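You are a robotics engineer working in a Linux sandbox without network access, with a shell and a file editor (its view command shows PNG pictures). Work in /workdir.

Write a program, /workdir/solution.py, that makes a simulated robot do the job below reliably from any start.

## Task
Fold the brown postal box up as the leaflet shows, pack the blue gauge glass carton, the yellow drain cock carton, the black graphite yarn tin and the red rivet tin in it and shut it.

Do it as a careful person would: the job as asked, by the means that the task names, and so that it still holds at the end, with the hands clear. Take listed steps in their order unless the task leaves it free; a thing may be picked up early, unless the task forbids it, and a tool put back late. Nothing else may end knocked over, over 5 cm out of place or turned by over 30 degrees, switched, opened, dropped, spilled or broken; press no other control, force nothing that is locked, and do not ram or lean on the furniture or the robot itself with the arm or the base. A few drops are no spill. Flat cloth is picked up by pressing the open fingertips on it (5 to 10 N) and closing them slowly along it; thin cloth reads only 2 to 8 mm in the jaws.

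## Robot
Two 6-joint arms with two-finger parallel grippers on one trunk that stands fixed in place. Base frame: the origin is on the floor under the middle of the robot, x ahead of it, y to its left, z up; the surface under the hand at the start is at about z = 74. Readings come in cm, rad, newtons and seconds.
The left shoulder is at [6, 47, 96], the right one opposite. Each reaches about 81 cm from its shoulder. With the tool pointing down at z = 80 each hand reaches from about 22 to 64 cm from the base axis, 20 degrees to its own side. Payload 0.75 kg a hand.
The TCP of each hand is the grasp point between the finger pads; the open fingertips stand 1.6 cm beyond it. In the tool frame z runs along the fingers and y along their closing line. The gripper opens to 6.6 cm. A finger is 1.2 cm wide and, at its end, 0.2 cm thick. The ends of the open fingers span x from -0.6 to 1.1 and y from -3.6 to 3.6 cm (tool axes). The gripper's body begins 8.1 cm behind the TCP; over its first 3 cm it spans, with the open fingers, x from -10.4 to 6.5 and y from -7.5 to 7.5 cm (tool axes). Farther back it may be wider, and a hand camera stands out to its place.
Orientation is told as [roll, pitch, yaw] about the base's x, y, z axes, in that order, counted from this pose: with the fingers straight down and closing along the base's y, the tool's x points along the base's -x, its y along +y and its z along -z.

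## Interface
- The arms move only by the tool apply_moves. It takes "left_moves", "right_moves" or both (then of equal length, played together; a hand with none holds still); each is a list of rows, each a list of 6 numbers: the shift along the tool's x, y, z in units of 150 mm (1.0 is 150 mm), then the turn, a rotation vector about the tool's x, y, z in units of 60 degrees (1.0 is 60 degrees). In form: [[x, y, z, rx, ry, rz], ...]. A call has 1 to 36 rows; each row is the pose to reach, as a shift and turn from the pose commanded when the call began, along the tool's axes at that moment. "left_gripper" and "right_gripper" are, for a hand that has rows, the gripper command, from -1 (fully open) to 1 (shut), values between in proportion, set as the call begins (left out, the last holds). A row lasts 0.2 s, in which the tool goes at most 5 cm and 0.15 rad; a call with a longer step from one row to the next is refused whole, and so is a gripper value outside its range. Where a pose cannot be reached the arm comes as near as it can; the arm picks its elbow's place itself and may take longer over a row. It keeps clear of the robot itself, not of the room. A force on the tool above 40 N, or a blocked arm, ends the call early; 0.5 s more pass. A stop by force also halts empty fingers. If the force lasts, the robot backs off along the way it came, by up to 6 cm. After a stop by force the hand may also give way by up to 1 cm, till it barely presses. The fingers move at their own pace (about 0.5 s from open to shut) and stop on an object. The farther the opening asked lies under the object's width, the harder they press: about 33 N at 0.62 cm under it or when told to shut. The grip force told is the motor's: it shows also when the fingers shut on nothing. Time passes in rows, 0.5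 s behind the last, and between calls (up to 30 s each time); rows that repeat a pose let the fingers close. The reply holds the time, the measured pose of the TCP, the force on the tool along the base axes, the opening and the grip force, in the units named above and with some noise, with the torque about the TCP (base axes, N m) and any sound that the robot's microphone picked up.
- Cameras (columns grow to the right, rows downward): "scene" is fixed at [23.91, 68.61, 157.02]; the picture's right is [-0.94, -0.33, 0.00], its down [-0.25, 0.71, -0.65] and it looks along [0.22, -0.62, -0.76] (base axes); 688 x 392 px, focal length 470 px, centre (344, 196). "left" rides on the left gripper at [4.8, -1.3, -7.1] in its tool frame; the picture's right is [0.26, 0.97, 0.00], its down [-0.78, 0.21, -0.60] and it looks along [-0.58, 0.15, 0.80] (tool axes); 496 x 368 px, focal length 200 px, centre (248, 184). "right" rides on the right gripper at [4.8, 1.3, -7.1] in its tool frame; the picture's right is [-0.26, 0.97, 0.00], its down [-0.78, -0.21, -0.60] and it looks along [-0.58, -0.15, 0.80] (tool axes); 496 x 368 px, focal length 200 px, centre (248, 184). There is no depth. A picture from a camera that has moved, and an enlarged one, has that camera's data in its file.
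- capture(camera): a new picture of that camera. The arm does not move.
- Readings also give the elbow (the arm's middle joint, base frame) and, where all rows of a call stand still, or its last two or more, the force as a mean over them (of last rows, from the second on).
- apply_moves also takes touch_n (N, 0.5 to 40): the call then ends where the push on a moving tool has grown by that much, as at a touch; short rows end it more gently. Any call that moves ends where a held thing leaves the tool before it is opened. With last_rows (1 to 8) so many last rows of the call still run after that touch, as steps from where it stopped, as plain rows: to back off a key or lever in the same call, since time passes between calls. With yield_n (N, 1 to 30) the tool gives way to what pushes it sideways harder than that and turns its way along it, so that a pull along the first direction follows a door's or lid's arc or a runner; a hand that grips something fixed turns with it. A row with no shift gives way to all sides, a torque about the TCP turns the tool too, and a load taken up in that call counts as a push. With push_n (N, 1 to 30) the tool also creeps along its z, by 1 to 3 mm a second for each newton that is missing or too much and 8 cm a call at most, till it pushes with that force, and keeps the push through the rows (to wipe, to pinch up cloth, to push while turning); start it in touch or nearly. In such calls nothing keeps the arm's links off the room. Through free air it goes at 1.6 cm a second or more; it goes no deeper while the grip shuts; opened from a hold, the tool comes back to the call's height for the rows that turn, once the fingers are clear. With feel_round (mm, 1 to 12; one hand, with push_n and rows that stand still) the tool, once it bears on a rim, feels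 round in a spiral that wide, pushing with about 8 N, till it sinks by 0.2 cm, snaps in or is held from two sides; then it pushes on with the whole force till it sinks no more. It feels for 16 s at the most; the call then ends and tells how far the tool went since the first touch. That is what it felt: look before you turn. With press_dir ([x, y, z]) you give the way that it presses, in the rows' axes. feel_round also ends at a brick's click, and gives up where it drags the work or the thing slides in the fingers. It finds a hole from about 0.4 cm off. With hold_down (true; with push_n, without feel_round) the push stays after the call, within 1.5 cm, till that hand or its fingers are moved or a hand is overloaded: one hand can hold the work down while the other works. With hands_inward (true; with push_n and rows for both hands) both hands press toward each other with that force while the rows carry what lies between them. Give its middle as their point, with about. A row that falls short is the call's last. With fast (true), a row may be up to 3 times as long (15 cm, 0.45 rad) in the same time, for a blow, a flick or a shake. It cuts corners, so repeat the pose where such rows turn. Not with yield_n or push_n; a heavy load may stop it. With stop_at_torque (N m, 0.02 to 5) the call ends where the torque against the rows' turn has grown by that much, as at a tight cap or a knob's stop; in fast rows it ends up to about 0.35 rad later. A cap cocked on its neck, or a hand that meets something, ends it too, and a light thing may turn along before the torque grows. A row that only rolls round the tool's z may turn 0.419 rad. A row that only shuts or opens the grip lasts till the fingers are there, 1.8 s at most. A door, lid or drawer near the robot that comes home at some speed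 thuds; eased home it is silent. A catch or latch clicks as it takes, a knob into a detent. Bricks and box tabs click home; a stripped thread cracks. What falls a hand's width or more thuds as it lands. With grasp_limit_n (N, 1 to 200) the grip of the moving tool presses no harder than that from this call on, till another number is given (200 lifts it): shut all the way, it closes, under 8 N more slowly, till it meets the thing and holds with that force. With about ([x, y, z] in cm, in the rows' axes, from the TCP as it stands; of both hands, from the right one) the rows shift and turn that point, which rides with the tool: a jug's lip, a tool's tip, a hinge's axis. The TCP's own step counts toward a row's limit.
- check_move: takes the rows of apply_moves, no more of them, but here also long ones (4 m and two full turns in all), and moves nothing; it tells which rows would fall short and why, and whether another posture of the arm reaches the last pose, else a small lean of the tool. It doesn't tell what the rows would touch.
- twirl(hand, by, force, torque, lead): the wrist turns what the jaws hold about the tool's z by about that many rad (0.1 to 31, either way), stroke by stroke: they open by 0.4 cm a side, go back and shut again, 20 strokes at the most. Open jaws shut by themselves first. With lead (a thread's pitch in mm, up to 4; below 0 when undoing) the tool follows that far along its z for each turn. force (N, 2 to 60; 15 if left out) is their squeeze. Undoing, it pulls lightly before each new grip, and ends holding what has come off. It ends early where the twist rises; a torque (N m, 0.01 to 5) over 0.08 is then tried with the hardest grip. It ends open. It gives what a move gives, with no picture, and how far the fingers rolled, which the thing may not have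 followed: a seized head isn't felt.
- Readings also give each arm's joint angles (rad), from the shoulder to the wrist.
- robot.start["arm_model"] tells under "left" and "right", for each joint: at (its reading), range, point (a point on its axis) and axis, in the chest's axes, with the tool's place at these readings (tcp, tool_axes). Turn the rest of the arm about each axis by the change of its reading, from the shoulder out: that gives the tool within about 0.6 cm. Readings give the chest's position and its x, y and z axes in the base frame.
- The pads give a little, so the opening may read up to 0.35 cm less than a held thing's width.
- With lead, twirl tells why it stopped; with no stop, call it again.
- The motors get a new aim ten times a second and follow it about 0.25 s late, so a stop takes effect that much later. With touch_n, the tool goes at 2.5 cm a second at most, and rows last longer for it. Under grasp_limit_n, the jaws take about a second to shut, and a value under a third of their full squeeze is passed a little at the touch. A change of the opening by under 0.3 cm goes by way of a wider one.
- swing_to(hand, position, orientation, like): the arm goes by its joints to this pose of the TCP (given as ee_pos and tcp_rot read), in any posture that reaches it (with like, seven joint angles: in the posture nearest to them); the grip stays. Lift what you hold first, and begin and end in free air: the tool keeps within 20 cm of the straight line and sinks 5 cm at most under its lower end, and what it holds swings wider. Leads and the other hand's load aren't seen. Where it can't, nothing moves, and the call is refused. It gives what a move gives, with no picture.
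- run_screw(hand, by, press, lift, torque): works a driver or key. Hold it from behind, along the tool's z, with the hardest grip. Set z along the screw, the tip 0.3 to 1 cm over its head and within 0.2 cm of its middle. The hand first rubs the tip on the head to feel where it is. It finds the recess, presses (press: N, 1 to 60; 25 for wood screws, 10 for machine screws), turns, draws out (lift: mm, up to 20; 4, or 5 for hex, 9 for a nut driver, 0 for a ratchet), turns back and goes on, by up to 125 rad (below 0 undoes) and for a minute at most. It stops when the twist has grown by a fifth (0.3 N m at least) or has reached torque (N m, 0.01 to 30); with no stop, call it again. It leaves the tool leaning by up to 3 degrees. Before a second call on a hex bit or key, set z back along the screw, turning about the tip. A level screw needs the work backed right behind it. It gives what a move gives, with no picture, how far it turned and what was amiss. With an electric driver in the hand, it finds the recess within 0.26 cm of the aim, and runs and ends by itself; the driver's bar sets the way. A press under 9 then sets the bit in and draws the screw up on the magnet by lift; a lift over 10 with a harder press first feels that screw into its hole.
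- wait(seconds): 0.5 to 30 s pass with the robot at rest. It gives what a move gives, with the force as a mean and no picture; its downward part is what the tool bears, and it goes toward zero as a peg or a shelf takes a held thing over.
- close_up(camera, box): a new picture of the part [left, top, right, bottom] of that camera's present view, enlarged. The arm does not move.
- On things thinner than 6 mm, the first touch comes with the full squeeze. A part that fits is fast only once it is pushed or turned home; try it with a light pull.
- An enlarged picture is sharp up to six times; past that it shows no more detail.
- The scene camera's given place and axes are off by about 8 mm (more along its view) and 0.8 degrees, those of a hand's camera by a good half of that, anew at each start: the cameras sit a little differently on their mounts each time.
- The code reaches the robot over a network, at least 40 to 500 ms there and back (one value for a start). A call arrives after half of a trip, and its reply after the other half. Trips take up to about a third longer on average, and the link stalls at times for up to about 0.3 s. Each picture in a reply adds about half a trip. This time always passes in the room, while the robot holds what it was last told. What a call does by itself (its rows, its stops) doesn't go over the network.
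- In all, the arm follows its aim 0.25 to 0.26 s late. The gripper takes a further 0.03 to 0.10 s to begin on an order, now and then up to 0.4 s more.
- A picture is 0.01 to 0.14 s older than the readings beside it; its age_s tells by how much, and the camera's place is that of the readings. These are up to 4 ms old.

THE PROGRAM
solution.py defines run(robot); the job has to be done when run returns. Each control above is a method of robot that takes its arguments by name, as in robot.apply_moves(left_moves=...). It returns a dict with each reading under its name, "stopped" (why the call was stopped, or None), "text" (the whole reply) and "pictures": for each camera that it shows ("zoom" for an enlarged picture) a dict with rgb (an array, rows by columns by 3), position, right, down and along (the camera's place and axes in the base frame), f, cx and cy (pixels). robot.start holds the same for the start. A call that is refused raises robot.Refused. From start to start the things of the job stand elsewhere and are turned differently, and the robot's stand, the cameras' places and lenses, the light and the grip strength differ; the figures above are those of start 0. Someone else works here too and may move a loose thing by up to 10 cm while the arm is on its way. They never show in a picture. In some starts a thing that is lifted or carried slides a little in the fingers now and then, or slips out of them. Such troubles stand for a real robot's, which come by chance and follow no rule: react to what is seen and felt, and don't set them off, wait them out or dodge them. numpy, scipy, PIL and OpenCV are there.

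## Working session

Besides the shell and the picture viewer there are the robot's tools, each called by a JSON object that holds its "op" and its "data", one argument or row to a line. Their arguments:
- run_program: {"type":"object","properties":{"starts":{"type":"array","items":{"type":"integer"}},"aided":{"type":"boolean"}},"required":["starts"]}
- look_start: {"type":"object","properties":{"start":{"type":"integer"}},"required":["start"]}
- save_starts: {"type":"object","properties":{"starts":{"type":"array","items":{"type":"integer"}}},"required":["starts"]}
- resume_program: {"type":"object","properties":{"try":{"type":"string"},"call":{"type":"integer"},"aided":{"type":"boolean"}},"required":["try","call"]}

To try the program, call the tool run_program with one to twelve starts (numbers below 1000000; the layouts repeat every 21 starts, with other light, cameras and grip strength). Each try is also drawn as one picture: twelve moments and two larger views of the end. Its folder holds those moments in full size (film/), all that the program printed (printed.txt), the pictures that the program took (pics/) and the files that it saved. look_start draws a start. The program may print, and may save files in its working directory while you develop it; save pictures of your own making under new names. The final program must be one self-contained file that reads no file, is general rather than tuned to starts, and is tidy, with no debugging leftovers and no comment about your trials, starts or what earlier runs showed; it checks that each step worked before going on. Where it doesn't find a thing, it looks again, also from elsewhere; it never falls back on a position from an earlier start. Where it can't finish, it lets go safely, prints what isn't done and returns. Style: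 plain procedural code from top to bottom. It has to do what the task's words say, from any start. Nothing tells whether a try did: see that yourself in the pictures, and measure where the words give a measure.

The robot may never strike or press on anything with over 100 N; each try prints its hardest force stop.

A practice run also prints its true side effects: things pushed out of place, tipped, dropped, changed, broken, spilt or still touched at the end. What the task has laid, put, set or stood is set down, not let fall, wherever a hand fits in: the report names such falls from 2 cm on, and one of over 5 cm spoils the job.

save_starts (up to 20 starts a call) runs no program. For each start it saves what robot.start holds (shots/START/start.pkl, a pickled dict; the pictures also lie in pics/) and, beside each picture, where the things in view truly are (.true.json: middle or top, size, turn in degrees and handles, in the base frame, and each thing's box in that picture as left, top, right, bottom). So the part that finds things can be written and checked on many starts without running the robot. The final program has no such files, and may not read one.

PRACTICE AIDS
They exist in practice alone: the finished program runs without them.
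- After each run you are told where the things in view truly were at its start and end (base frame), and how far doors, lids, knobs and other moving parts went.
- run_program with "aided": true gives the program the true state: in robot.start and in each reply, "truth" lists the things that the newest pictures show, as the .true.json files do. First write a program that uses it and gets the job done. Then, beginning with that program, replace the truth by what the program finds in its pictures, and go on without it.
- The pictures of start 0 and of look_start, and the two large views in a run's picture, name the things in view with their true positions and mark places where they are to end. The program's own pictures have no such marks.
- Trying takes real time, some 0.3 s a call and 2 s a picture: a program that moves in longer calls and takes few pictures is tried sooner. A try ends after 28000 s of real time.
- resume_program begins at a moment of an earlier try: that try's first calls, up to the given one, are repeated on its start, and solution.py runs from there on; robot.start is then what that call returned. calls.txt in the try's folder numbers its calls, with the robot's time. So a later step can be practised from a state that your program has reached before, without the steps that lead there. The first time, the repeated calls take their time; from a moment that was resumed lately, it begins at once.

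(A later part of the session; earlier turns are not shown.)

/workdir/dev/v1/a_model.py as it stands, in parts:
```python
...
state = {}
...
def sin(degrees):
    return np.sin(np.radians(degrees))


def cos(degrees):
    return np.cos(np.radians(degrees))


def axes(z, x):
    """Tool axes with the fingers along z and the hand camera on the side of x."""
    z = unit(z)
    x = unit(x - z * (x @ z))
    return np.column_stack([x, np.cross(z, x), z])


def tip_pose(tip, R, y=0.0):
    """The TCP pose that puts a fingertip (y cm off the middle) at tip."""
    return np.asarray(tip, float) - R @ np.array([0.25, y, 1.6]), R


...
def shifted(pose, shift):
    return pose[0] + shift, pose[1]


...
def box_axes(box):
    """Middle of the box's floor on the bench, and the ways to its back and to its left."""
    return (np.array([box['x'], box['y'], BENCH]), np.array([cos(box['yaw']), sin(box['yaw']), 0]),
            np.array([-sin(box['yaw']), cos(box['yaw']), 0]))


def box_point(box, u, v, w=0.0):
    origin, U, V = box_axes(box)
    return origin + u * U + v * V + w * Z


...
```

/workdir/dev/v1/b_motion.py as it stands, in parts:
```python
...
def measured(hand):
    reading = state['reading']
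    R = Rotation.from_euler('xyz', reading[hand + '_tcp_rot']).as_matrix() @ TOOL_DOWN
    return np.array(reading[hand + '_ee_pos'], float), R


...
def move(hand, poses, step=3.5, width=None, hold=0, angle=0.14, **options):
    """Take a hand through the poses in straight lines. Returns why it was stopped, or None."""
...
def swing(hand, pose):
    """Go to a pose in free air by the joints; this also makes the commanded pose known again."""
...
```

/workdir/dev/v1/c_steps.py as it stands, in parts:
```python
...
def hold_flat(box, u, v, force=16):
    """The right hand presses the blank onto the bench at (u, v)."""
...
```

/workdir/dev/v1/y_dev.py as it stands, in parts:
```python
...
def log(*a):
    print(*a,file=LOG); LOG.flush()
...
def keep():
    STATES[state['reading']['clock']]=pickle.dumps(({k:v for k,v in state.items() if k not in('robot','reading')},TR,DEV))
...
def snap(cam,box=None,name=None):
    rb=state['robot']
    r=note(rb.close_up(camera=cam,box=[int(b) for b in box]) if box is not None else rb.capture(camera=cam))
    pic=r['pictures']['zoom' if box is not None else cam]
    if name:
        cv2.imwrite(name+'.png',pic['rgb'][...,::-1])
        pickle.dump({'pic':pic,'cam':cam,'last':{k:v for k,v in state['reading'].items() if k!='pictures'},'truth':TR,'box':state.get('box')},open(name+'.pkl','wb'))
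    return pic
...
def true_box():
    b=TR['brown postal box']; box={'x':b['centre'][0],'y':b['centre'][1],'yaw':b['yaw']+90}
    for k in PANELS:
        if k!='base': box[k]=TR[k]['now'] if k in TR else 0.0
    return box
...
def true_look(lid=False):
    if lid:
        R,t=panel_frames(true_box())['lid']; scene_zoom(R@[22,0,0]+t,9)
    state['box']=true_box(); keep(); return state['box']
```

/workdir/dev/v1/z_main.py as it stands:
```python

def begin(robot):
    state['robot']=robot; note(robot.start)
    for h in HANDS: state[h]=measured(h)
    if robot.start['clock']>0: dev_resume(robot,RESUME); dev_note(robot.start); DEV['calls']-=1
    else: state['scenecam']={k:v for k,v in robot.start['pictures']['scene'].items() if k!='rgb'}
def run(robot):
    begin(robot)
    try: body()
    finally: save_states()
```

View /tmp/m.png

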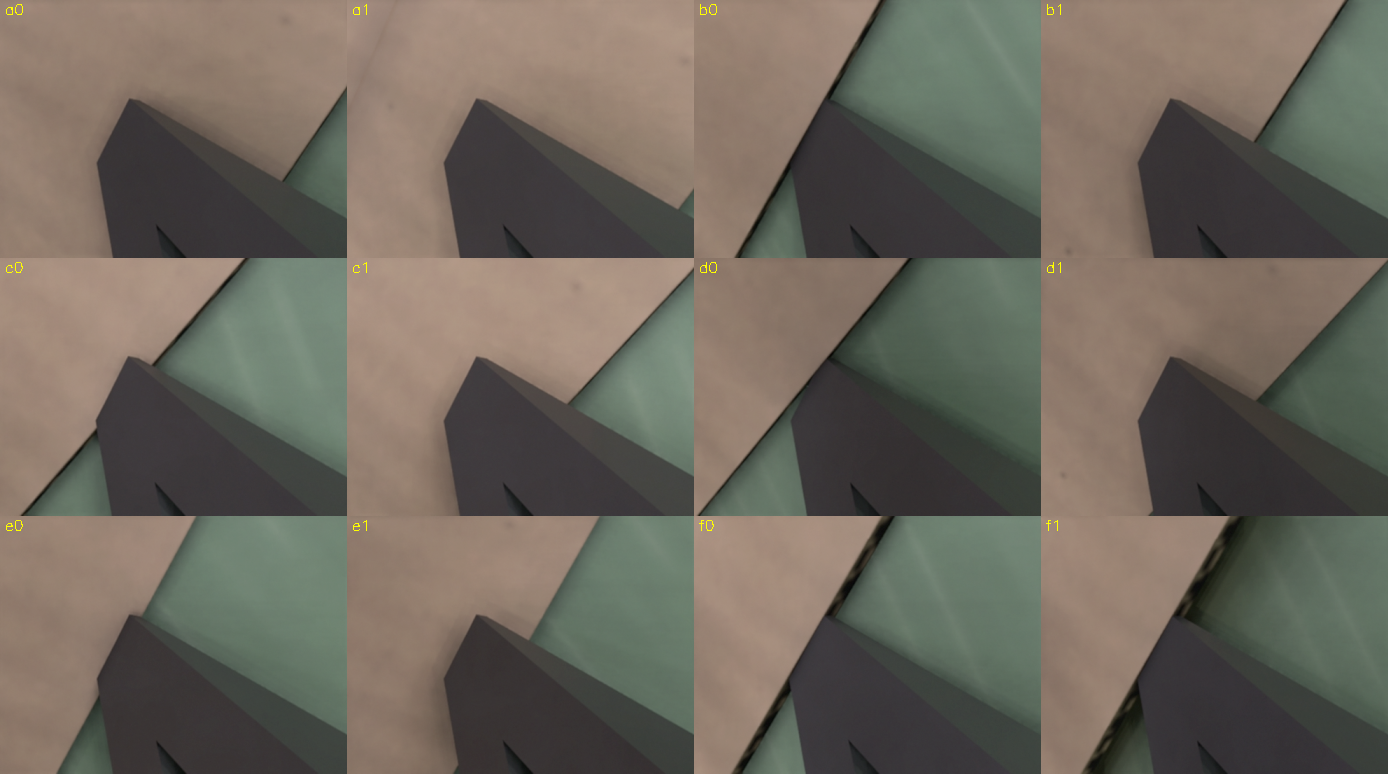

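```bash
cd /workdir; ls; ls dev dev/v1; cat dev/mk1.sh; cat dev/v1/a_model.py dev/v1/b_motion.py
```

```text
__pycache__
dev
pics
runs
shots
solution.py
start0
dev:
e1.py
e2.py
e3.py
last.sh
lib0.py
mk.sh
mk1.sh
mont.py
rect.py
v1

dev/v1:
a_model.py
b_motion.py
c_steps.py
e.py
y_dev.py
z_main.py
#!/bin/sh
cd /workdir/dev/v1; cat a_model.py b_motion.py c_steps.py y_dev.py z_main.py ${1:-e.py} > /workdir/solution.py; python3 -m py_compile /workdir/solution.py
import cv2
import numpy as np
from scipy.spatial.transform import Rotation

HANDS = ('left', 'right')
SHOULDER = {'left': np.array([6.0, 47.0, 96.0]), 'right': np.array([6.0, -47.0, 96.0])}
X, Y, Z = np.eye(3)
TOOL_DOWN = np.diag([-1.0, 1.0, -1.0])
BENCH = 74.0
CARD = 0.3


def mirrored(points):
    return [(u, -v) for u, v in points]


def both_halves(points):
    return points + mirrored(points)[::-1]


# The blank, flat, in cm: u runs from the front wall to the lid and v to the left.
# name: (parent, point on the crease, way from the crease to the free edge, outline)
SIDE = [(-7.4, 10.16), (-7.4, 14.95), (7.35, 14.95), (7.35, 10.16)]
FRONT_EAR = [(-7.33, 14.79), (-11.35, 14.79), (-13.3, 13.85), (-13.3, 10.47), (-7.33, 10.47)]
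BACK_EAR = [(7.33, 14.74), (10.85, 14.74), (12.85, 13.72), (12.85, 10.45), (7.33, 10.45)]
WING = [(13.1, 9.72), (13.25, 10.43), (13.75, 11.23), (14.65, 12.05), (16.0, 12.88), (17.5, 13.61),
        (24.5, 13.61), (26.0, 9.72)]
PANELS = {
    'base': (None, (0, 0), (1, 0), both_halves([(-7.66, 10.16), (7.66, 10.16)])),
    'left side': ('base', (0, 10.16), (0, 1), SIDE),
    'right side': ('base', (0, -10.16), (0, -1), mirrored(SIDE)),
    'left front ear': ('left side', (-7.33, 12.6), (-1, 0), FRONT_EAR),
    'right front ear': ('right side', (-7.33, -12.6), (-1, 0), mirrored(FRONT_EAR)),
    'left back ear': ('left side', (7.33, 12.6), (1, 0), BACK_EAR),
    'right back ear': ('right side', (7.33, -12.6), (1, 0), mirrored(BACK_EAR)),
    'front wall': ('base', (-7.66, 0), (-1, 0), both_halves([(-7.66, 10.25), (-12.47, 10.3)])),
    'wall top': ('front wall', (-12.47, 0), (-1, 0), both_halves([(-12.47, 9.9), (-13.14, 9.9)])),
    'inner wall': ('wall top', (-13.14, 0), (-1, 0), both_halves([(-13.14, 9.9), (-17.8, 9.64)])),
    'back wall': ('base', (7.66, 0), (1, 0), both_halves([(7.66, 10.14), (12.47, 10.12)])),
    'lid': ('back wall', (12.47, 0), (1, 0), both_halves([(12.47, 9.72), (26.72, 9.72)])),
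    'left lid wing': ('lid', (20.5, 9.72), (0, 1), WING),
    'right lid wing': ('lid', (20.5, -9.72), (0, -1), mirrored(WING)),
    'tuck flap': ('lid', (26.72, 0), (1, 0), both_halves([(26.72, 9.15), (30.63, 7.97)])),
}

state = {}


# ---------------------------------------------------------------- geometry

def unit(v):
    v = np.asarray(v, float)
    return v / np.linalg.norm(v)


def turn(axis, degrees):
    return Rotation.from_rotvec(unit(axis) * np.radians(degrees)).as_matrix()


def rotation_vector(R):
    return Rotation.from_matrix(R).as_rotvec()


def sin(degrees):
    return np.sin(np.radians(degrees))


def cos(degrees):
    return np.cos(np.radians(degrees))


def axes(z, x):
    """Tool axes with the fingers along z and the hand camera on the side of x."""
    z = unit(z)
    x = unit(x - z * (x @ z))
    return np.column_stack([x, np.cross(z, x), z])


def tip_pose(tip, R, y=0.0):
    """The TCP pose that puts a fingertip (y cm off the middle) at tip."""
    return np.asarray(tip, float) - R @ np.array([0.25, y, 1.6]), R


def swung(pose, point, axis, degrees):
    Q = turn(axis, degrees)
    return point + Q @ (pose[0] - point), Q @ pose[1]


def shifted(pose, shift):
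    return pose[0] + shift, pose[1]


def steps(start, end, size):
    return np.linspace(start, end, int(np.ceil(abs(end - start) / size)) + 1)[1:]


def box_axes(box):
    """Middle of the box's floor on the bench, and the ways to its back and to its left."""
    return (np.array([box['x'], box['y'], BENCH]), np.array([cos(box['yaw']), sin(box['yaw']), 0]),
            np.array([-sin(box['yaw']), cos(box['yaw']), 0]))


def box_point(box, u, v, w=0.0):
    origin, U, V = box_axes(box)
    return origin + u * U + v * V + w * Z


def panel_frames(box):
    """For each panel (R, t): the point (u, v, 0) of the flat blank lies at R (u, v, 0) + t."""
    frames = {}
    for name, (parent, point, way, _) in PANELS.items():
        if parent is None:
            frames[name] = turn(Z, box['yaw']), box_point(box, 0, 0, CARD / 2)
        else:
            R, t = frames[parent]
            point = np.array([*point, 0.0])
            Q = turn(np.cross([*way, 0.0], Z), box[name])
            frames[name] = R @ Q, t + R @ (point - Q @ point)
    return frames


def crease(box, name):
    """A flap's crease: its middle, the way to the free edge when unfolded, the parent's inner normal
    and the axis about which the flap folds."""
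    parent, point, way, _ = PANELS[name]
    R, t = panel_frames(box)[parent]
    out, normal = R @ np.array([*way, 0.0]), R[:, 2]
    return R @ np.array([*point, 0.0]) + t, out, normal, np.cross(out, normal)


# ---------------------------------------------------------------- moving the arms

def note(reply):
    if 'left_ee_pos' in reply:
        state['reading'] = reply
    dev_note(reply)  #DEV
    return reply


def measured(hand):
    reading = state['reading']
    R = Rotation.from_euler('xyz', reading[hand + '_tcp_rot']).as_matrix() @ TOOL_DOWN
    return np.array(reading[hand + '_ee_pos'], float), R


def opening(hand):
    return state['reading'][hand + '_gripper_width']


def jaws(width):
    """The gripper command for an opening in cm."""
    return float(np.clip(1 - width / 3.3, -1, 1))


def move(hand, poses, step=3.5, width=None, hold=0, angle=0.14, **options):
    """Take a hand through the poses in straight lines. Returns why it was stopped, or None."""
    poses = [poses] if isinstance(poses, tuple) else poses
    rows, (p0, R0) = [], state[hand]
    for p1, R1 in poses:
        w = rotation_vector(R0.T @ R1)
        n = max(1, int(np.ceil(max(np.linalg.norm(p1 - p0) / step, np.linalg.norm(w) / angle) - 1e-6)))
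        rows += [(p0 + (p1 - p0) * i / n, R0 @ Rotation.from_rotvec(w * i / n).as_matrix()) for i in range(1, n + 1)]
        p0, R0 = p1, R1
    rows += rows[-1:] * hold
    if width is not None:
        options[hand + '_gripper'] = jaws(width)
    for first in range(0, len(rows), 36):
        part, (p0, R0) = rows[first:first + 36], state[hand]
        options[hand + '_moves'] = [[*(R0.T @ (p - p0) / 15), *(rotation_vector(R0.T @ R) * 3 / np.pi)] for p, R in part]
        options[hand + '_moves'] = np.array(options[hand + '_moves']).tolist()
        stopped = note(state['robot'].apply_moves(**options))['stopped']
        state[hand] = measured(hand) if stopped else part[-1]
        dev_moved(hand, part[-1], options)  #DEV
        if stopped:
            return stopped
    return None


def grip(hand, width, rows=4):
    move(hand, state[hand], width=width, hold=rows - 1)


def settle(hand, pose, rounds=2, tolerance=0.15):
    """The soft joints come to rest off their command: aim off by as much."""
    for _ in range(rounds):
        error = pose[0] - measured(hand)[0]
        if np.linalg.norm(error) < tolerance:
            break
        move(hand, (state[hand][0] + np.clip(error, -1.2, 1.2), pose[1]), hold=1)


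def travel(hand, pose, width=None, clear=12.0):
    """Go up, across with the fingers at least clear cm over the bench, and down to the pose."""
    p, R = state[hand]
    top = max(BENCH + clear, min(p[2], pose[0][2]))
    path = [(np.array([*p[:2], top]), R)] if p[2] < top - 0.5 else []
    if pose[0][2] < top - 0.5:
        path.append((np.array([*pose[0][:2], top]), pose[1]))
    return move(hand, path + [pose], width=width, hold=1)


def press(hand, force):
    """Press down from where the fingers are, and go on pressing while the other hand works."""
    down = state[hand][1].T @ -Z
    move(hand, state[hand], hold=7, push_n=force, press_dir=down.tolist(), hold_down=True)
    state[hand] = measured(hand)


def lean_for(hand, tip, way, least=0.0, reach=56.5):
    """The least lean of the fingers toward way, in degrees, with which the wrist is within reach."""
    for lean in np.arange(least, 66, 2.0):
        wrist = tip - 21.6 * (sin(lean) * way - cos(lean) * Z)
        if np.linalg.norm(wrist - SHOULDER[hand]) < reach:
            break
    return lean


def swing(hand, pose):
    """Go to a pose in free air by the joints; this also makes the commanded pose known again."""
    orientation = Rotation.from_matrix(pose[1] @ TOOL_DOWN).as_euler('xyz')
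    note(state['robot'].swing_to(hand=hand, position=pose[0].tolist(), orientation=orientation.tolist(),
                                 like=state['reading'][hand + '_joint angles']))
    state[hand] = pose
    keep()  #DEV
```

```bash
cd /workdir; cat dev/v1/c_steps.py dev/v1/y_dev.py dev/v1/z_main.py dev/v1/e.py; cat dev/last.sh
```

```text
# ---------------------------------------------------------------- steps

def park(hand):
    side = 1 if hand == 'left' else -1
    travel(hand, (np.array([32.0, side * 30.0, 96.0]), TOOL_DOWN))


def hold_flat(box, u, v, force=16):
    """The right hand presses the blank onto the bench at (u, v)."""
    tip = box_point(box, u, v, CARD + 0.3)
    way = unit((tip - SHOULDER['right']) * [1, 1, 0])
    lean = lean_for('right', tip, way, least=20)
    R = axes(sin(lean) * way - cos(lean) * Z, -way)
    pose = tip_pose(tip, R)
    travel('right', shifted(pose, 2.5 * Z), width=0)
    move('right', shifted(pose, (pose[0] - measured('right')[0]) * [1, 1, 0]), step=1.0, hold=1)
    press('right', force)
    status(f'hold lean {lean} want {pose[0]}', ['right'])  #DEV


def let_go_right(back=8.0):
    p, R = measured('right')
    state['right'] = p, R
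    move('right', [(p + 3 * Z, R), (p + 9 * Z - back * unit(R[:, 2] * [1, 1, 0]), R)], step=2.0)


def slide_blank(box, shift):
    """Press a fingertip on the floor of the box and slide it over the bench."""
    middle = box_point(box, 0, 0, CARD)
    travel('left', tip_pose(middle + 2.5 * Z, TOOL_DOWN), width=0)
    move('left', tip_pose(middle + 0.3 * Z, TOOL_DOWN), step=1.0, hold=1)
    move('left', state['left'], hold=4, push_n=3)
    move('left', shifted(state['left'], shift + unit(shift)), step=1.0, hold=1, push_n=3)
    status('slid', ['left'])  #DEV
    state['left'] = measured('left')[0], TOOL_DOWN
    move('left', shifted(state['left'], 6 * Z), step=2.0)


def prise_up(box):
    """With the right side held down, a fingertip pushes against the blank's left edge and lifts it by friction."""
    _, U, V = box_axes(box)
    R = axes(-cos(50) * V - sin(50) * Z, -U)
    edge = box_point(box, 0, 14.95)
    above = tip_pose(edge + 1.2 * V + 0.9 * Z, R, 3.3)
    travel('left', shifted(above, 2.5 * Z), width=6.6)
    move('left', above, step=1.0, hold=1)
    move('left', shifted(above, -1.6 * Z), step=0.1, touch_n=3)
    status('touch', ['left'])  #DEV
    start = state['left'][0], R
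    move('left', shifted(start, -2.0 * V), step=0.25, push_n=2, press_dir=(R.T @ -Z).tolist())
    status('poke', HANDS)  #DEV
    state['left'] = np.array([*state['left'][0][:2], measured('left')[0][2]]), R
    move('left', state['left'], hold=3, push_n=PF, press_dir=(R.T @ -V).tolist())
    last = 0
    for angles in ([1, 2, 3.5, 5.5, 8, 11, 14], [18, 22, 26, 30, 34, 36], [32, 28, 24, 20, 16]):
        sag = (0.9 if last == 0 else -0.9 if angles[0] < last else 0) * Z
        path = [shifted(state['left'], sag + 25.1 * ((cos(a) - cos(last)) * V + (sin(a) - sin(last)) * Z)) for a in angles]
        middle = np.mean(angles)
        move('left', path, step=0.9, push_n=PF, press_dir=(R.T @ (-cos(middle) * V - sin(middle) * Z)).tolist())
        last = angles[-1]
        status(str(last), HANDS)  #DEV
    tip = measured('left')[0] + R @ [0.25, 3.3, 1.6]
    state['left'] = measured('left')[0], R
    move('left', shifted(state['left'], 5 * V), step=1.0, hold=1)
    status('released', ['left'])  #DEV
    slid = (tip - edge) @ V + 25.1 - np.sqrt(25.1 ** 2 - (tip[2] - BENCH) ** 2)
    return moved(box, slid * V)


def moved(box, shift, yaw=0.0):
    return {**box, 'x': box['x'] + shift[0], 'y': box['y'] + shift[1], 'yaw': box['yaw'] + yaw}


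def pinch_pose(box, name, angle, lift, camera, depth=1.9, along=0.0):
    """The hand's pose with the flap between the jaws at this angle, the fingertips depth cm from its crease
    and the crease lift cm above its place."""
    point, out, normal, axis = crease(box, name)
    way = cos(angle) * out + sin(angle) * normal
    side = axis if axis @ camera > 0 else -axis
    return tip_pose(point + lift * Z + depth * way - along * side, axes(-way, side))


def holds_card():
    return 0.1 < opening('left') < 0.6


def carried(pose, box, goal):
    """Where a hand that holds the box at pose is when the box stands at goal."""
    pose = swung(pose, box_point(box, 0, 0), Z, goal['yaw'] - box['yaw'])
    return shifted(pose, box_point(goal, 0, 0) - box_point(box, 0, 0))


def fold_left_side(box, goal):
    _, U, V = box_axes(box)
    grasp = pinch_pose(box, 'left side', 35, 2.2, -U)
    move('left', [shifted(grasp, 5 * V + 0.4 * Z), shifted(grasp, 0.4 * Z)], step=1.2, hold=1)
    status('around', ['left'])  #DEV
    grip('left', 0)
    status('pinched', ['left'])  #DEV
    path = []
    for a in (12, 20, 28, 36, 44, 52, 56, 44, 32, 20, 8):
        lifted = moved(box, 20.3 * (cos(a) - 1) * V)
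        path.append(pinch_pose(lifted, 'left side', 60 if len(path) > 4 else 35 + 5 * len(path), 20.3 * sin(a) + (0.7 if len(path) < 7 else 0), -U))
    move('left', path[:7], step=1.5)
    status('raised', HANDS)  #DEV
    move('left', path[7:], step=2)
    let_go_right()
    status('free', ['left'])  #DEV
    move('left', pinch_pose(box, 'left side', 80, 0.8, -U), step=1)
    half = {**box, 'y': max(box['y'], goal['y'])}
    move('left', [pinch_pose(b, 'left side', 80, 0.8, -box_axes(b)[1]) for b in (half, goal)], step=1.5, angle=0.07)
    status('reposed', ['left'])  #DEV
    over_fold(goal, 'left side', -box_axes(goal)[1], 80, 140)
    release()


def over_fold(box, name, camera, start, end, rest=80):
    move('left', [pinch_pose(box, name, a, 0.5, camera) for a in steps(start, end, 7.5)], hold=5)
    status(f'{name} {end}', ['left'])  #DEV
    move('left', [pinch_pose(box, name, a, 0.5, camera) for a in steps(end, rest, 7.5)], hold=1)


def release(width=3.5, back=6.0):
    grip('left', width, 3)
    move('left', shifted(state['left'], -back * state['left'][1][:, 2]), step=2)
    status('released', ['left'])  #DEV


def fold_right_side(box, goal):
    _, U, V = box_axes(box)
    grasp = pinch_pose(box, 'right side', 42, 1.0, -U)
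    travel('left', shifted(grasp, -4.5 * V + 2 * Z), width=4.6)
    move('left', [shifted(grasp, -4.5 * V + 0.4 * Z), shifted(grasp, 0.4 * Z)], step=1.2, hold=1)
    status('around', ['left'])  #DEV
    grip('left', 0)
    status('pinched', ['left'])  #DEV
    over_fold(box, 'right side', -U, 42, 140)
    move('left', pinch_pose(goal, 'right side', 80, 0.6, -box_axes(goal)[1]), step=1.5, angle=0.07, hold=1)
    release()


import pickle, os
np.set_printoptions(precision=2,suppress=True,linewidth=200)
LOG=open('log.txt','w'); STATES={}; TR={}; DEV={'n':0,'calls':0}
def log(*a):
    print(*a,file=LOG); LOG.flush()
def short(k): return ''.join(w[0] for w in k.split()) if k!='lid' else k
def dev_note(r):
    DEV['calls']+=1
    seen=[]
    for o in r.get('truth',[]) or []:
        k=o['name'].replace('brown postal box ',''); TR[k]=o; seen.append(k)
    DEV['seen']=seen
def dev_moved(hand,goal,options):
    r=state['reading']
    if r['stopped'] and 'touch_n' not in options: log('  !! STOP',hand,r['stopped'][:150])
    p,R=measured(hand); e=np.linalg.norm(p-goal[0]); a=np.degrees(np.linalg.norm(rotation_vector(R.T@goal[1])))
    if not r['stopped'] and (e>2.2 or a>5): log(f'  !! short {hand} {p-goal[0]} {a:.0f}deg goal {goal[0]} t={r["clock"]}')
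    if 'sound' in r['text'].lower() or 'click' in r['text'].lower() or 'thud' in r['text'].lower(): log('  sound t=',r['clock'],[l for l in r['text'].split('\n') if any(w in l.lower() for w in('sound','click','thud'))])
    keep()
def keep():
    STATES[state['reading']['clock']]=pickle.dumps(({k:v for k,v in state.items() if k not in('robot','reading')},TR,DEV))
def save_states(): pickle.dump(STATES,open('states.pkl','wb'))
def dev_resume(robot,folder):
    st=pickle.load(open(folder+'/states.pkl','rb')); k=min(st,key=lambda c:abs(c-robot.start['clock']))
    a,b,c=pickle.loads(st[k]); state.update(a); TR.update(b); DEV.update(c); STATES.update({c:v for c,v in st.items() if c<=k}); log('resumed',k,robot.start['clock'])
def angles():
    return ' '.join(f"{short(k)}={TR[k]['now']:.0f}" for k in PANELS if k in DEV['seen'] and 'now' in TR[k] and abs(TR[k]['now'])>1.4)
def status(tag='',hands=()):
    r=state['reading']; b=TR.get('brown postal box',{})
    log(f"[{tag}] #{DEV['calls']-1} t={r['clock']} box={b.get('centre')} {b.get('yaw',-90)+90} tilt={b.get('tilt')} {angles()}")
    for h in hands:
        p,R=measured(h); pc,Rc=state[h]
        log(f"    {h[0]} p={p} off={p-pc} F={np.array(r.get(h+'_mean force',r[h+'_contact_force'])).round(0)} w={r[h+'_gripper_width']}")
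def project(d,P):
    Q=np.asarray(P,float)-d['position']; z=Q@d['along']
    return np.stack([d['cx']+d['f']*(Q@d['right'])/z,d['cy']+d['f']*(Q@d['down'])/z],-1)
def snap(cam,box=None,name=None):
    rb=state['robot']
    r=note(rb.close_up(camera=cam,box=[int(b) for b in box]) if box is not None else rb.capture(camera=cam))
    pic=r['pictures']['zoom' if box is not None else cam]
    if name:
        cv2.imwrite(name+'.png',pic['rgb'][...,::-1])
        pickle.dump({'pic':pic,'cam':cam,'last':{k:v for k,v in state['reading'].items() if k!='pictures'},'truth':TR,'box':state.get('box')},open(name+'.pkl','wb'))
    return pic
def scene_zoom(P,half,name=None):
    d=state['scenecam']
    u,v=project(d,P); k=half*d['f']/((np.asarray(P)-d['position'])@d['along'])
    return snap('scene',[max(0,u-k*1.75),max(0,v-k),min(688,u+k*1.75),min(392,v+k)],name)
def true_box():
    b=TR['brown postal box']; box={'x':b['centre'][0],'y':b['centre'][1],'yaw':b['yaw']+90}
    for k in PANELS:
        if k!='base': box[k]=TR[k]['now'] if k in TR else 0.0
    return box
def shot(name,half=16,u=3):
    scene_zoom(box_point(true_box(),u,0,4),half,name)
def true_look(lid=False):
    if lid:
        R,t=panel_frames(true_box())['lid']; scene_zoom(R@[22,0,0]+t,9)
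    state['box']=true_box(); keep(); return state['box']

def begin(robot):
    state['robot']=robot; note(robot.start)
    for h in HANDS: state[h]=measured(h)
    if robot.start['clock']>0: dev_resume(robot,RESUME); dev_note(robot.start); DEV['calls']-=1
    else: state['scenecam']={k:v for k,v in robot.start['pictures']['scene'].items() if k!='rgb'}
def run(robot):
    begin(robot)
    try: body()
    finally: save_states()
RESUME='/workdir/runs/022_start10'
def trial(phi,tw,PF,step,down,name=None,wait=3):
    box=true_look(); _,U,V=box_axes(box)
    R=axes(-cos(phi)*V-sin(phi)*Z,-U)
    R=turn(Z,tw[0])@turn(V,tw[1])@R
    edge=box_point(box,0,14.95)
    above=tip_pose(edge+1.4*V+0.9*Z,R,3.3)
    t0=state['reading']['clock']
    swing('left',shifted(above,2*Z)); t1=state['reading']['clock']
    move('left',above,step=1.0,hold=1,width=6.6)
    move('left',shifted(above,-1.6*Z),step=0.1,touch_n=3); zt=measured('left')[0][2]
    move('left',shifted((state['left'][0],R),-2.0*V),step=0.25,push_n=down,press_dir=(R.T@-Z).tolist())
    if name=='a': log(state['reading']['text'])
    F=lambda:np.array([np.array(state['reading']['left_contact_force'])@w for w in (V,Z)]).round(0)
    f1=F(); z1=measured('left')[0][2]-zt
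    move('left',state['left'],hold=wait,push_n=PF,press_dir=(R.T@-V).tolist()); f2=F(); z2=measured('left')[0][2]-zt
    if name: snap('left',[275,130,357,191],name=name+'0')
    out=[]
    for dz in (1.5,1.5,2.0):
        move('left',shifted(state['left'],dz*Z),step=step,push_n=PF,press_dir=(R.T@-V).tolist()); out.append((TR['brown postal box']['tilt'],*F()))
        if name and len(out)==1: snap('left',[275,130,357,191],name=name+'1')
        if out[-1][0]<1 and len(out)>1: break
    else: move('left',shifted(state['left'],-4*Z),step=1.0)
    move('left',shifted(state['left'],4*V+0.5*Z),step=1.5)
    b=true_box(); rp=measured('right')[0]+measured('right')[1]@[0.25,0,1.6]-box_point(b,0,0)
    log(phi,tw,PF,step,down,'swing',round(t1-t0,1),'F',f1,f2,'dz',round(z1,2),round(z2,2),'lift',np.array(out).tolist(),'R v',round(rp@V,1))
    return rp@V
def rehold():
    move('right',shifted(state['right'],9*Z),step=2)
    box=true_look(); swing('right',shifted(measured('right'),2*Z)); hold_flat(box,-3,-14.0,18)
def body():
    for args in [(50,(0,0),5,0.7,2,'a'),(50,(0,0),6,0.3,3,'b',6),(50,(10,10),6,0.3,3,'c'),(50,(10,-10),6,0.3,3,'d'),(68,(0,0),6,0.3,3,'e'),(68,(10,10),6,0.3,3),(68,(10,-10),6,0.3,3),(36,(0,0),6,0.3,3,'f'),(80,(0,0),6,0.3,3)]:
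        if trial(*args)>-11.5: rehold()
#!/bin/sh
cd /workdir; for d in $(ls -d runs/* | tail -${1:-1}); do echo "== $d"; cat $d/log.txt; done
```

View /workdir/start0/pics/000_scene.png

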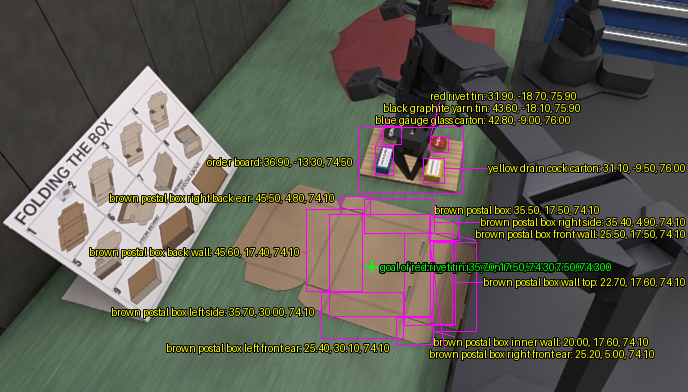

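```bash
cd /workdir; ls runs; ls pics | head -30; cat runs/023_start10/log.txt; cat shots/0/pics/000_scene.true.json | head -c 5000
```

```text
002_start0
003_start0
004_start0
005_start0
006_start0
007_start0
008_start0
009_start0
010_start0
011_start0
012_start0
013_start0
014_start0
015_start0
016_start0
017_start0
018_start0
019_start10
020_start10
021_start10
022_start10
023_start10
resumed 17.1 17.1
clock: 24.9
left_ee_pos: [32.16, 40.56, 77.7]
left_tcp_rot: [-0.699, -0.005, 0.45]
left_contact_force: [-5.0, 0.0, 5.3]
left_torque: [-0.23, -0.05, -0.14]
left_gripper_width: 6.59
left_grip_force: 0.0
left_joint angles: [-0.246, 0.332, 0.0, 2.618, 1.548, 0.682, -1.278]
left_elbow: [21.01, 50.57, 122.34]
right_ee_pos: [41.83, 15.25, 75.36]
right_tcp_rot: [-0.002, -0.824, 1.049]
right_contact_force: [-0.6, 1.6, 19.2]
right_still pressing with: 19
right_torque: [-0.14, 0.1, 0.0]
right_gripper_width: 0.01
right_grip_force: 26.0
right_joint angles: [1.049, 1.187, 0.0, 0.826, -0.002, 0.307, 0.0]
right_elbow: [20.99, -20.87, 101.96]
left joints allow a turn about the tool's z of: [1.745, -4.363]
chest position: [-0.01, -0.03, 95.99]
chest axes: [[1.0, 0.0, 0.0003], [0.0, 1.0, 0.0001], [-0.0003, -0.0001, 1.0]]
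  !! short left [ 0.6  -2.11 -0.8 ] 1deg goal [32.24 40.56 80.91] t=30.0
  !! short left [ 1.23 -2.17 -0.66] 0deg goal [30.48 44.16 81.41] t=31.4
50 (0, 0) 5 0.7 2 swing 2.4 F [2. 5.] [3. 5.] dz -0.21 -0.26 lift [[0.0, 1.0, -8.0], [0.0, 1.0, -8.0]] R v -13.5
  !! STOP left stopped in row 6 (left hand): the force on the tool passed its limit at 40 N (the readings are from after the stop); the commanded pose is now the mea
  !! short left [ 0.93 -2.94 -0.37] 1deg goal [31.66 42.13 78.63] t=43.1
  !! short left [ 1.57 -4.14 -0.4 ] 1deg goal [31.66 42.13 80.13] t=45.2
  !! short left [ 2.11 -3.98 -0.38] 1deg goal [29.91 45.73 80.63] t=46.6
50 (0, 0) 6 0.3 3 swing 1.0 F [-1. -1.] [3. 4.] dz 0.05 0.06 lift [[0.0, 1.0, -8.0], [0.0, 1.0, -9.0]] R v -12.1
  !! short left [ 1.07 -2.65 -0.21] 1deg goal [32.92 39.48 80.06] t=60.3
  !! short left [ 1.79 -2.68  0.  ] 0deg goal [31.04 43.02 80.56] t=61.7
50 (10, 10) 6 0.3 3 swing 1.1 F [4. 2.] [5. 2.] dz 0.17 0.2 lift [[0.0, 1.0, -8.0], [0.0, 1.0, -7.0]] R v -10.6
[hold lean 42.0 want [42.76 11.88 75.96]] #43 t=70.3 box=[40.0, 27.6, 74.2] 29.0 tilt=0 
    r p=[43.46 12.82 75.43] off=[0. 0. 0.] F=[ -8. -13.  16.] w=0.01
50 (10, -10) 6 0.3 3 swing 1.7 F [10.  3.] [11.  4.] dz 0.03 0.03 lift [[0.0, 2.0, -9.0], [0.0, 3.0, -10.0]] R v -13.6
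  !! short left [ 1.27 -2.09 -0.09] 0deg goal [32.43 41.83 80.17] t=101.6
68 (0, 0) 6 0.3 3 swing 2.3 F [10. 14.] [11. 14.] dz 0.24 0.23 lift [[0.0, 0.0, -7.0], [0.0, 1.0, -8.0]] R v -13.6
  !! short left [ 1.06 -1.99 -0.07] 0deg goal [33.19 42.28 80.07] t=115.5
68 (10, 10) 6 0.3 3 swing 1.1 F [6. 7.] [11.  9.] dz 0.15 0.15 lift [[0.0, 1.0, -9.0], [0.0, 0.0, -9.0]] R v -13.6
68 (10, -10) 6 0.3 3 swing 1.7 F [9. 4.] [12.  8.] dz 0.04 0.01 lift [[0.0, 1.0, -3.0], [0.0, -2.0, -3.0]] R v -13.4
36 (0, 0) 6 0.3 3 swing 1.8 F [17. 12.] [10.  5.] dz 0.0 0.0 lift [[2.0, 8.0, -12.0], [5.0, 8.0, -11.0], [10.0, 5.0, -10.0]] R v -13.2
80 (0, 0) 6 0.3 3 swing 2.3 F [6. 3.] [11.  9.] dz 0.13 -0.03 lift [[2.0, 7.0, -10.0], [5.0, 10.0, -10.0], [0.0, -0.0, -8.0]] R v -13.1
{"time_s": 0.0, "things": [{"name": "brown postal box", "centre": [35.5, 17.5, 74.1], "size": [20.3, 15.3, 0.3], "yaw": -90.0, "tilt": 0, "foot_top_z": [74.0, 74.3], "box": [329, 214, 430, 316]}, {"name": "blue gauge glass carton", "centre": [42.8, -9.0, 76.0], "size": [7.4, 3.2, 2.0], "yaw": -85.0, "tilt": 0, "foot_top_z": [75.0, 77.0], "box": [375, 146, 393, 175]}, {"name": "brown postal box inside", "top": [35.7, 17.5, 74.3], "size": [17.6, 11.6], "yaw": -90.0}, {"name": "yellow drain cock carton", "centre": [31.1, -9.5, 76.0], "size": [5.8, 3.8, 2.0], "yaw": -85.0, "tilt": 0, "foot_top_z": [75.0, 77.0], "box": [423, 158, 444, 183]}, {"name": "black graphite yarn tin", "centre": [43.6, -18.1, 75.9], "size": [4.8, 4.8, 1.9], "yaw": -85.0, "tilt": 0, "foot_top_z": [75.0, 76.9], "box": [383, 126, 401, 144]}, {"name": "red rivet tin", "centre": [31.9, -18.7, 75.9], "size": [4.2, 4.2, 1.9], "yaw": -85.0, "tilt": 0, "foot_top_z": [75.0, 76.9], "box": [430, 136, 448, 152]}, {"name": "order board", "centre": [36.9, -13.3, 74.5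], "size": [17.0, 23.0, 1.0], "yaw": -85.0, "tilt": 0, "foot_top_z": [74.0, 75.0], "box": [359, 127, 463, 193]}, {"name": "brown postal box front wall", "centre": [25.5, 17.5, 74.1], "moves": "turns", "axis": [0.01, 1.0, 0.0], "pivot": [27.9, 17.5, 74.1], "now": -0.0, "shut_open": [90.0, 0.0], "box": [404, 233, 452, 325]}, {"name": "brown postal box wall top", "centre": [22.7, 17.6, 74.1], "moves": "turns", "axis": [0.01, 1.0, 0.0], "pivot": [23.1, 17.6, 74.1], "now": -0.0, "shut_open": [90.0, 0.0], "box": [430, 241, 455, 324]}, {"name": "brown postal box right side", "centre": [35.4, 4.9, 74.1], "moves": "turns", "axis": [-1.0, 0.01, 0.0], "pivot": [35.5, 7.3, 74.1], "now": 0.0, "shut_open": [90.0, 0.0], "box": [364, 199, 434, 233]}, {"name": "brown postal box inner wall", "centre": [20.0, 17.6, 74.1], "handles": [[18.5, 17.6, 74.1]], "moves": "turns", "axis": [0.01, 1.0, 0.0], "pivot": [22.4, 17.6, 74.1], "now": -0.0, "shut_open": [90.0, 0.0], "box": [433, 242, 476, 331]}, {"name": "brown postal box right front ear", "centre": [25.2, 5.0, 74.1], "handles": [[22.9, 5.4, 74.1]], "moves": "turns", "axis": [0.01, 1.0, 0.0], "pivot": [28.1, 4.9, 74.1], "now": -0.0, "shut_open": [90.0, 0.0], "box": [429, 217, 459, 240]}, {"name": "brown postal box back wall", "centre": [45.6, 17.4, 74.1], "moves": "turns", "axis": [-0.01, -1.0, 0.0], "pivot": [43.2, 17.4, 74.1], "now": -0.0, "shut_open": [90.0, 0.0], "box": [306, 209, 362, 291]}, {"name": "brown postal box left side", "centre": [35.7, 30.0, 74.1], "moves": "turns", "axis": [1.0, -0.01, 0.0], "pivot": [35.6, 27.6, 74.1], "now": 0.0, "shut_open": [90.0, 0.0], "box": [321, 292, 403, 338]}, {"name": "brown postal box left front ear", "centre": [25.4, 30.1, 74.1], "handles": [[23.1, 29.2, 74.1]], "moves": "turns", "axis": [0.01,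 1.0, 0.0], "pivot": [28.3, 30.2, 74.1], "now": -0.0, "shut_open": [90.0, 0.0], "box": [396, 317, 433, 344]}, {"name": "brown postal box right back ear", "centre": [45.5, 4.8, 74.1], "handles": [[47.5, 5.2, 74.1]], "moves": "turns", "axis": [-0.01, -1.0, 0.0], "pivot": [42.8, 4.8, 74.1], "now": 0.0, "shut_open": [90.0, 0.0], "box": [341, 196, 370, 214]}]}
```

```bash
cd /workdir; cat > dev/v1/e.py <<'EOF'
RESUME='/workdir/runs/022_start10'
def trial(phi,sink,PF,step,name=None,tilt=0):
    box=true_look(); _,U,V=box_axes(box)
    R=axes(-cos(phi)*V-sin(phi)*Z,-U)
    edge=box_point(box,0,14.95)
    above=tip_pose(edge+1.6*V+1.0*Z,R,3.3)
    swing('left',shifted(above,2*Z))
    move('left',above,step=1.0,hold=1,width=6.6)
    move('left',state['left'],hold=6,push_n=2,press_dir=(R.T@-Z).tolist()); p0=measured('left')[0]
    F=lambda:np.array([np.array(state['reading']['left_contact_force'])@w for w in (V,Z)]).round(0)
    f0=F()
    move('left',shifted(state['left'],-sink*Z),hold=14,push_n=PF,press_dir=(R.T@(-cos(tilt)*V-sin(tilt)*Z)).tolist()); f2=F(); p2=measured('left')[0]
    if name: snap('left',[275,130,357,191],name=name+'0')
    out=[]
    for dz in (1.5,1.5,2.0):
        move('left',shifted(state['left'],dz*Z),step=step,push_n=PF,press_dir=(R.T@-V).tolist()); out.append((TR['brown postal box']['tilt'],*F(),round((measured('left')[0]-p2)@V,1)))
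        if out[-1][0]<1 and len(out)>1: break
    else: move('left',shifted(state['left'],-4*Z),step=1.0)
    move('left',shifted(state['left'],6*V+0.5*Z),step=1.5)
    b=true_box(); rp=measured('right')[0]+measured('right')[1]@[0.25,0,1.6]-box_point(b,0,0)
    tp=lambda p:((p+R@[0.25,3.3,1.6]-edge)@np.array([V,Z]).T).round(2)
    log(phi,sink,PF,step,tilt,'F',f0,f2,'tip',tp(p0),tp(p2),'lift',np.array(out).tolist(),'R v',round(rp@V,1),'blank moved',round((box_point(b,0,0)-box_point(box,0,0))@V,1))
    return rp@V
def rehold():
    move('right',shifted(state['right'],9*Z),step=2)
    box=true_look(); swing('right',shifted(measured('right'),2*Z)); hold_flat(box,-3,-14.0,18)
def dev_moved(hand,goal,options):
    r=state['reading']
    if r['stopped']: log('  !! STOP',hand,r['stopped'][:90])
    keep()
def body():
    for args in [(36,0,6,0.3,'a'),(30,0,6,0.3,'b'),(30,0,4,0.5),(36,0,4,0.5),(42,0,6,0.3,'c'),(33,0,8,0.5),(33,0.2,6,0.5),(27,0,6,0.5),(85,0,6,0.3)]:
        if trial(*args)>-11.5: rehold()
EOF
sh dev/mk1.sh
```

```text
(no output)
```

{"op": "resume_program", "data": {
  "try": "022_start10",
  "call": 8,
  "aided": true
}}

```text
start 10: the program ran to its end; ended at 166 s after 81 calls; force stops 2, the hardest at 47 N; side effects: post box right side is still touched; picture: runs/024_start10/film.png
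truly, at the start (base frame, cm): brown postal box middle [42.6, 28.2, 74.1], turned -63.0 degrees; blue gauge glass carton middle [43.2, -1.3, 76.0], turned -82.0 degrees; brown postal box inside top [42.8, 28.2, 74.3], turned -63.0 degrees; yellow drain cock carton middle [31.6, -2.5, 76.0], turned -82.0 degrees; black graphite yarn tin middle [44.5, -10.4, 75.9], turned -82.0 degrees; red rivet tin middle [32.9, -11.6, 75.9], turned -82.0 degrees; order board middle [37.6, -5.9, 74.5], turned -82.0 degrees; brown postal box front wall middle [33.6, 23.6, 74.1], turned to -0.0 degrees (shut 90.0, open 0.0); brown postal box wall top middle [31.2, 22.3, 74.1], turned to -0.0 degrees (shut 90.0, open 0.0); brown postal box inner wall middle [28.8, 21.1, 74.1], turned to -0.0 degrees (shut 90.0, open 0.0); brown postal box right front ear middle [39.2, 12.3, 74.1], turned to -0.0 degrees (shut 90.0, open 0.0); brown postal box right side middle [48.3, 17.0, 74.1], turned to 0.0 degrees (shut 90.0, open 0.0); brown postal box left front ear middle [27.8, 34.7, 74.1], turned to -0.0 degrees (shut 90.0, open 0.0); brown postal box left side middle [36.9, 39.4, 74.1], turned to 0.0 degrees (shut 90.0, open 0.0); brown postal box back wall middle [51.6, 32.7, 74.1], turned to -0.0 degrees (shut 90.0, open 0.0); brown postal box right back ear middle [57.2, 21.5, 74.1], turned to 0.0 degrees (shut 90.0, open 0.0)
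truly, at the end (base frame, cm): brown postal box middle [40.8, 28.7, 74.2], turned -69.0 degrees; blue gauge glass carton middle [43.2, -1.3, 76.0], turned -82.0 degrees; brown postal box inside top [41.0, 28.8, 74.3], turned -69.0 degrees; yellow drain cock carton middle [31.6, -2.5, 76.0], turned -82.0 degrees; red rivet tin middle [32.9, -11.6, 75.9], turned -82.0 degrees; brown postal box right side middle [45.3, 17.0, 74.2], turned to -0.0 degrees (shut 90.0, open 0.0); brown postal box right front ear middle [35.8, 13.3, 74.2], turned to 1.2 degrees (shut 90.0, open 0.0); brown postal box right back ear middle [54.7, 20.6, 74.2], turned to 0.3 degrees (shut 90.0, open 0.0); brown postal box left side middle [36.3, 40.4, 74.2], turned to 1.0 degrees (shut 90.0, open 0.0); brown postal box left back ear middle [45.6, 44.0, 74.2], turned to 0.1 degrees (shut 90.0, open 0.0); brown postal box front wall middle [31.4, 25.1, 74.2], turned to 0.4 degrees (shut 90.0, open 0.0); brown postal box wall top middle [28.8, 24.1, 74.2], turned to -0.0 degrees (shut 90.0, open 0.0); brown postal box inner wall middle [26.3, 23.1, 74.2], turned to -0.0 degrees (shut 90.0, open 0.0); order board middle [37.6, -5.9, 74.5], turned -82.0 degrees; brown postal box back wall middle [50.2, 32.3, 74.2], turned to -0.0 degrees (shut 90.0, open 0.0); brown postal box left lid wing middle [55.2, 46.6, 74.2], turned to 0.0 degrees (shut 90.0, open 0.0)
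truly, parts that move: brown postal box front wall turns from 90 (shut) to 0 (open) degrees: -0 at the start, -0 to 1 on the way, 0.4 at the end; brown postal box wall top turns from 90 (shut) to 0 (open) degrees: -0 at the start, -0 to -0 on the way, -0 at the end; brown postal box inner wall turns from 90 (shut) to 0 (open) degrees: -0 at the start, -0 to -0 on the way, -0 at the end; brown postal box right front ear turns from 90 (shut) to 0 (open) degrees: -0 at the start, -0 to 1.2 on the way, 1.2 at the end; brown postal box right side turns from 90 (shut) to 0 (open) degrees: 0 at the start, -0.2 to 9.6 on the way, -0 at the end; brown postal box left front ear turns from 90 (shut) to 0 (open) degrees: -0 at the start, -0 to 0.2 on the way, 0 at the end; brown postal box left side turns from 90 (shut) to 0 (open) degrees: 0 at the start, -0.1 to 4.6 on the way, 1 at the end; brown postal box back wall turns from 90 (shut) to 0 (open) degrees: -0 at the start, -0.2 to 2.7 on the way, -0 at the end
```

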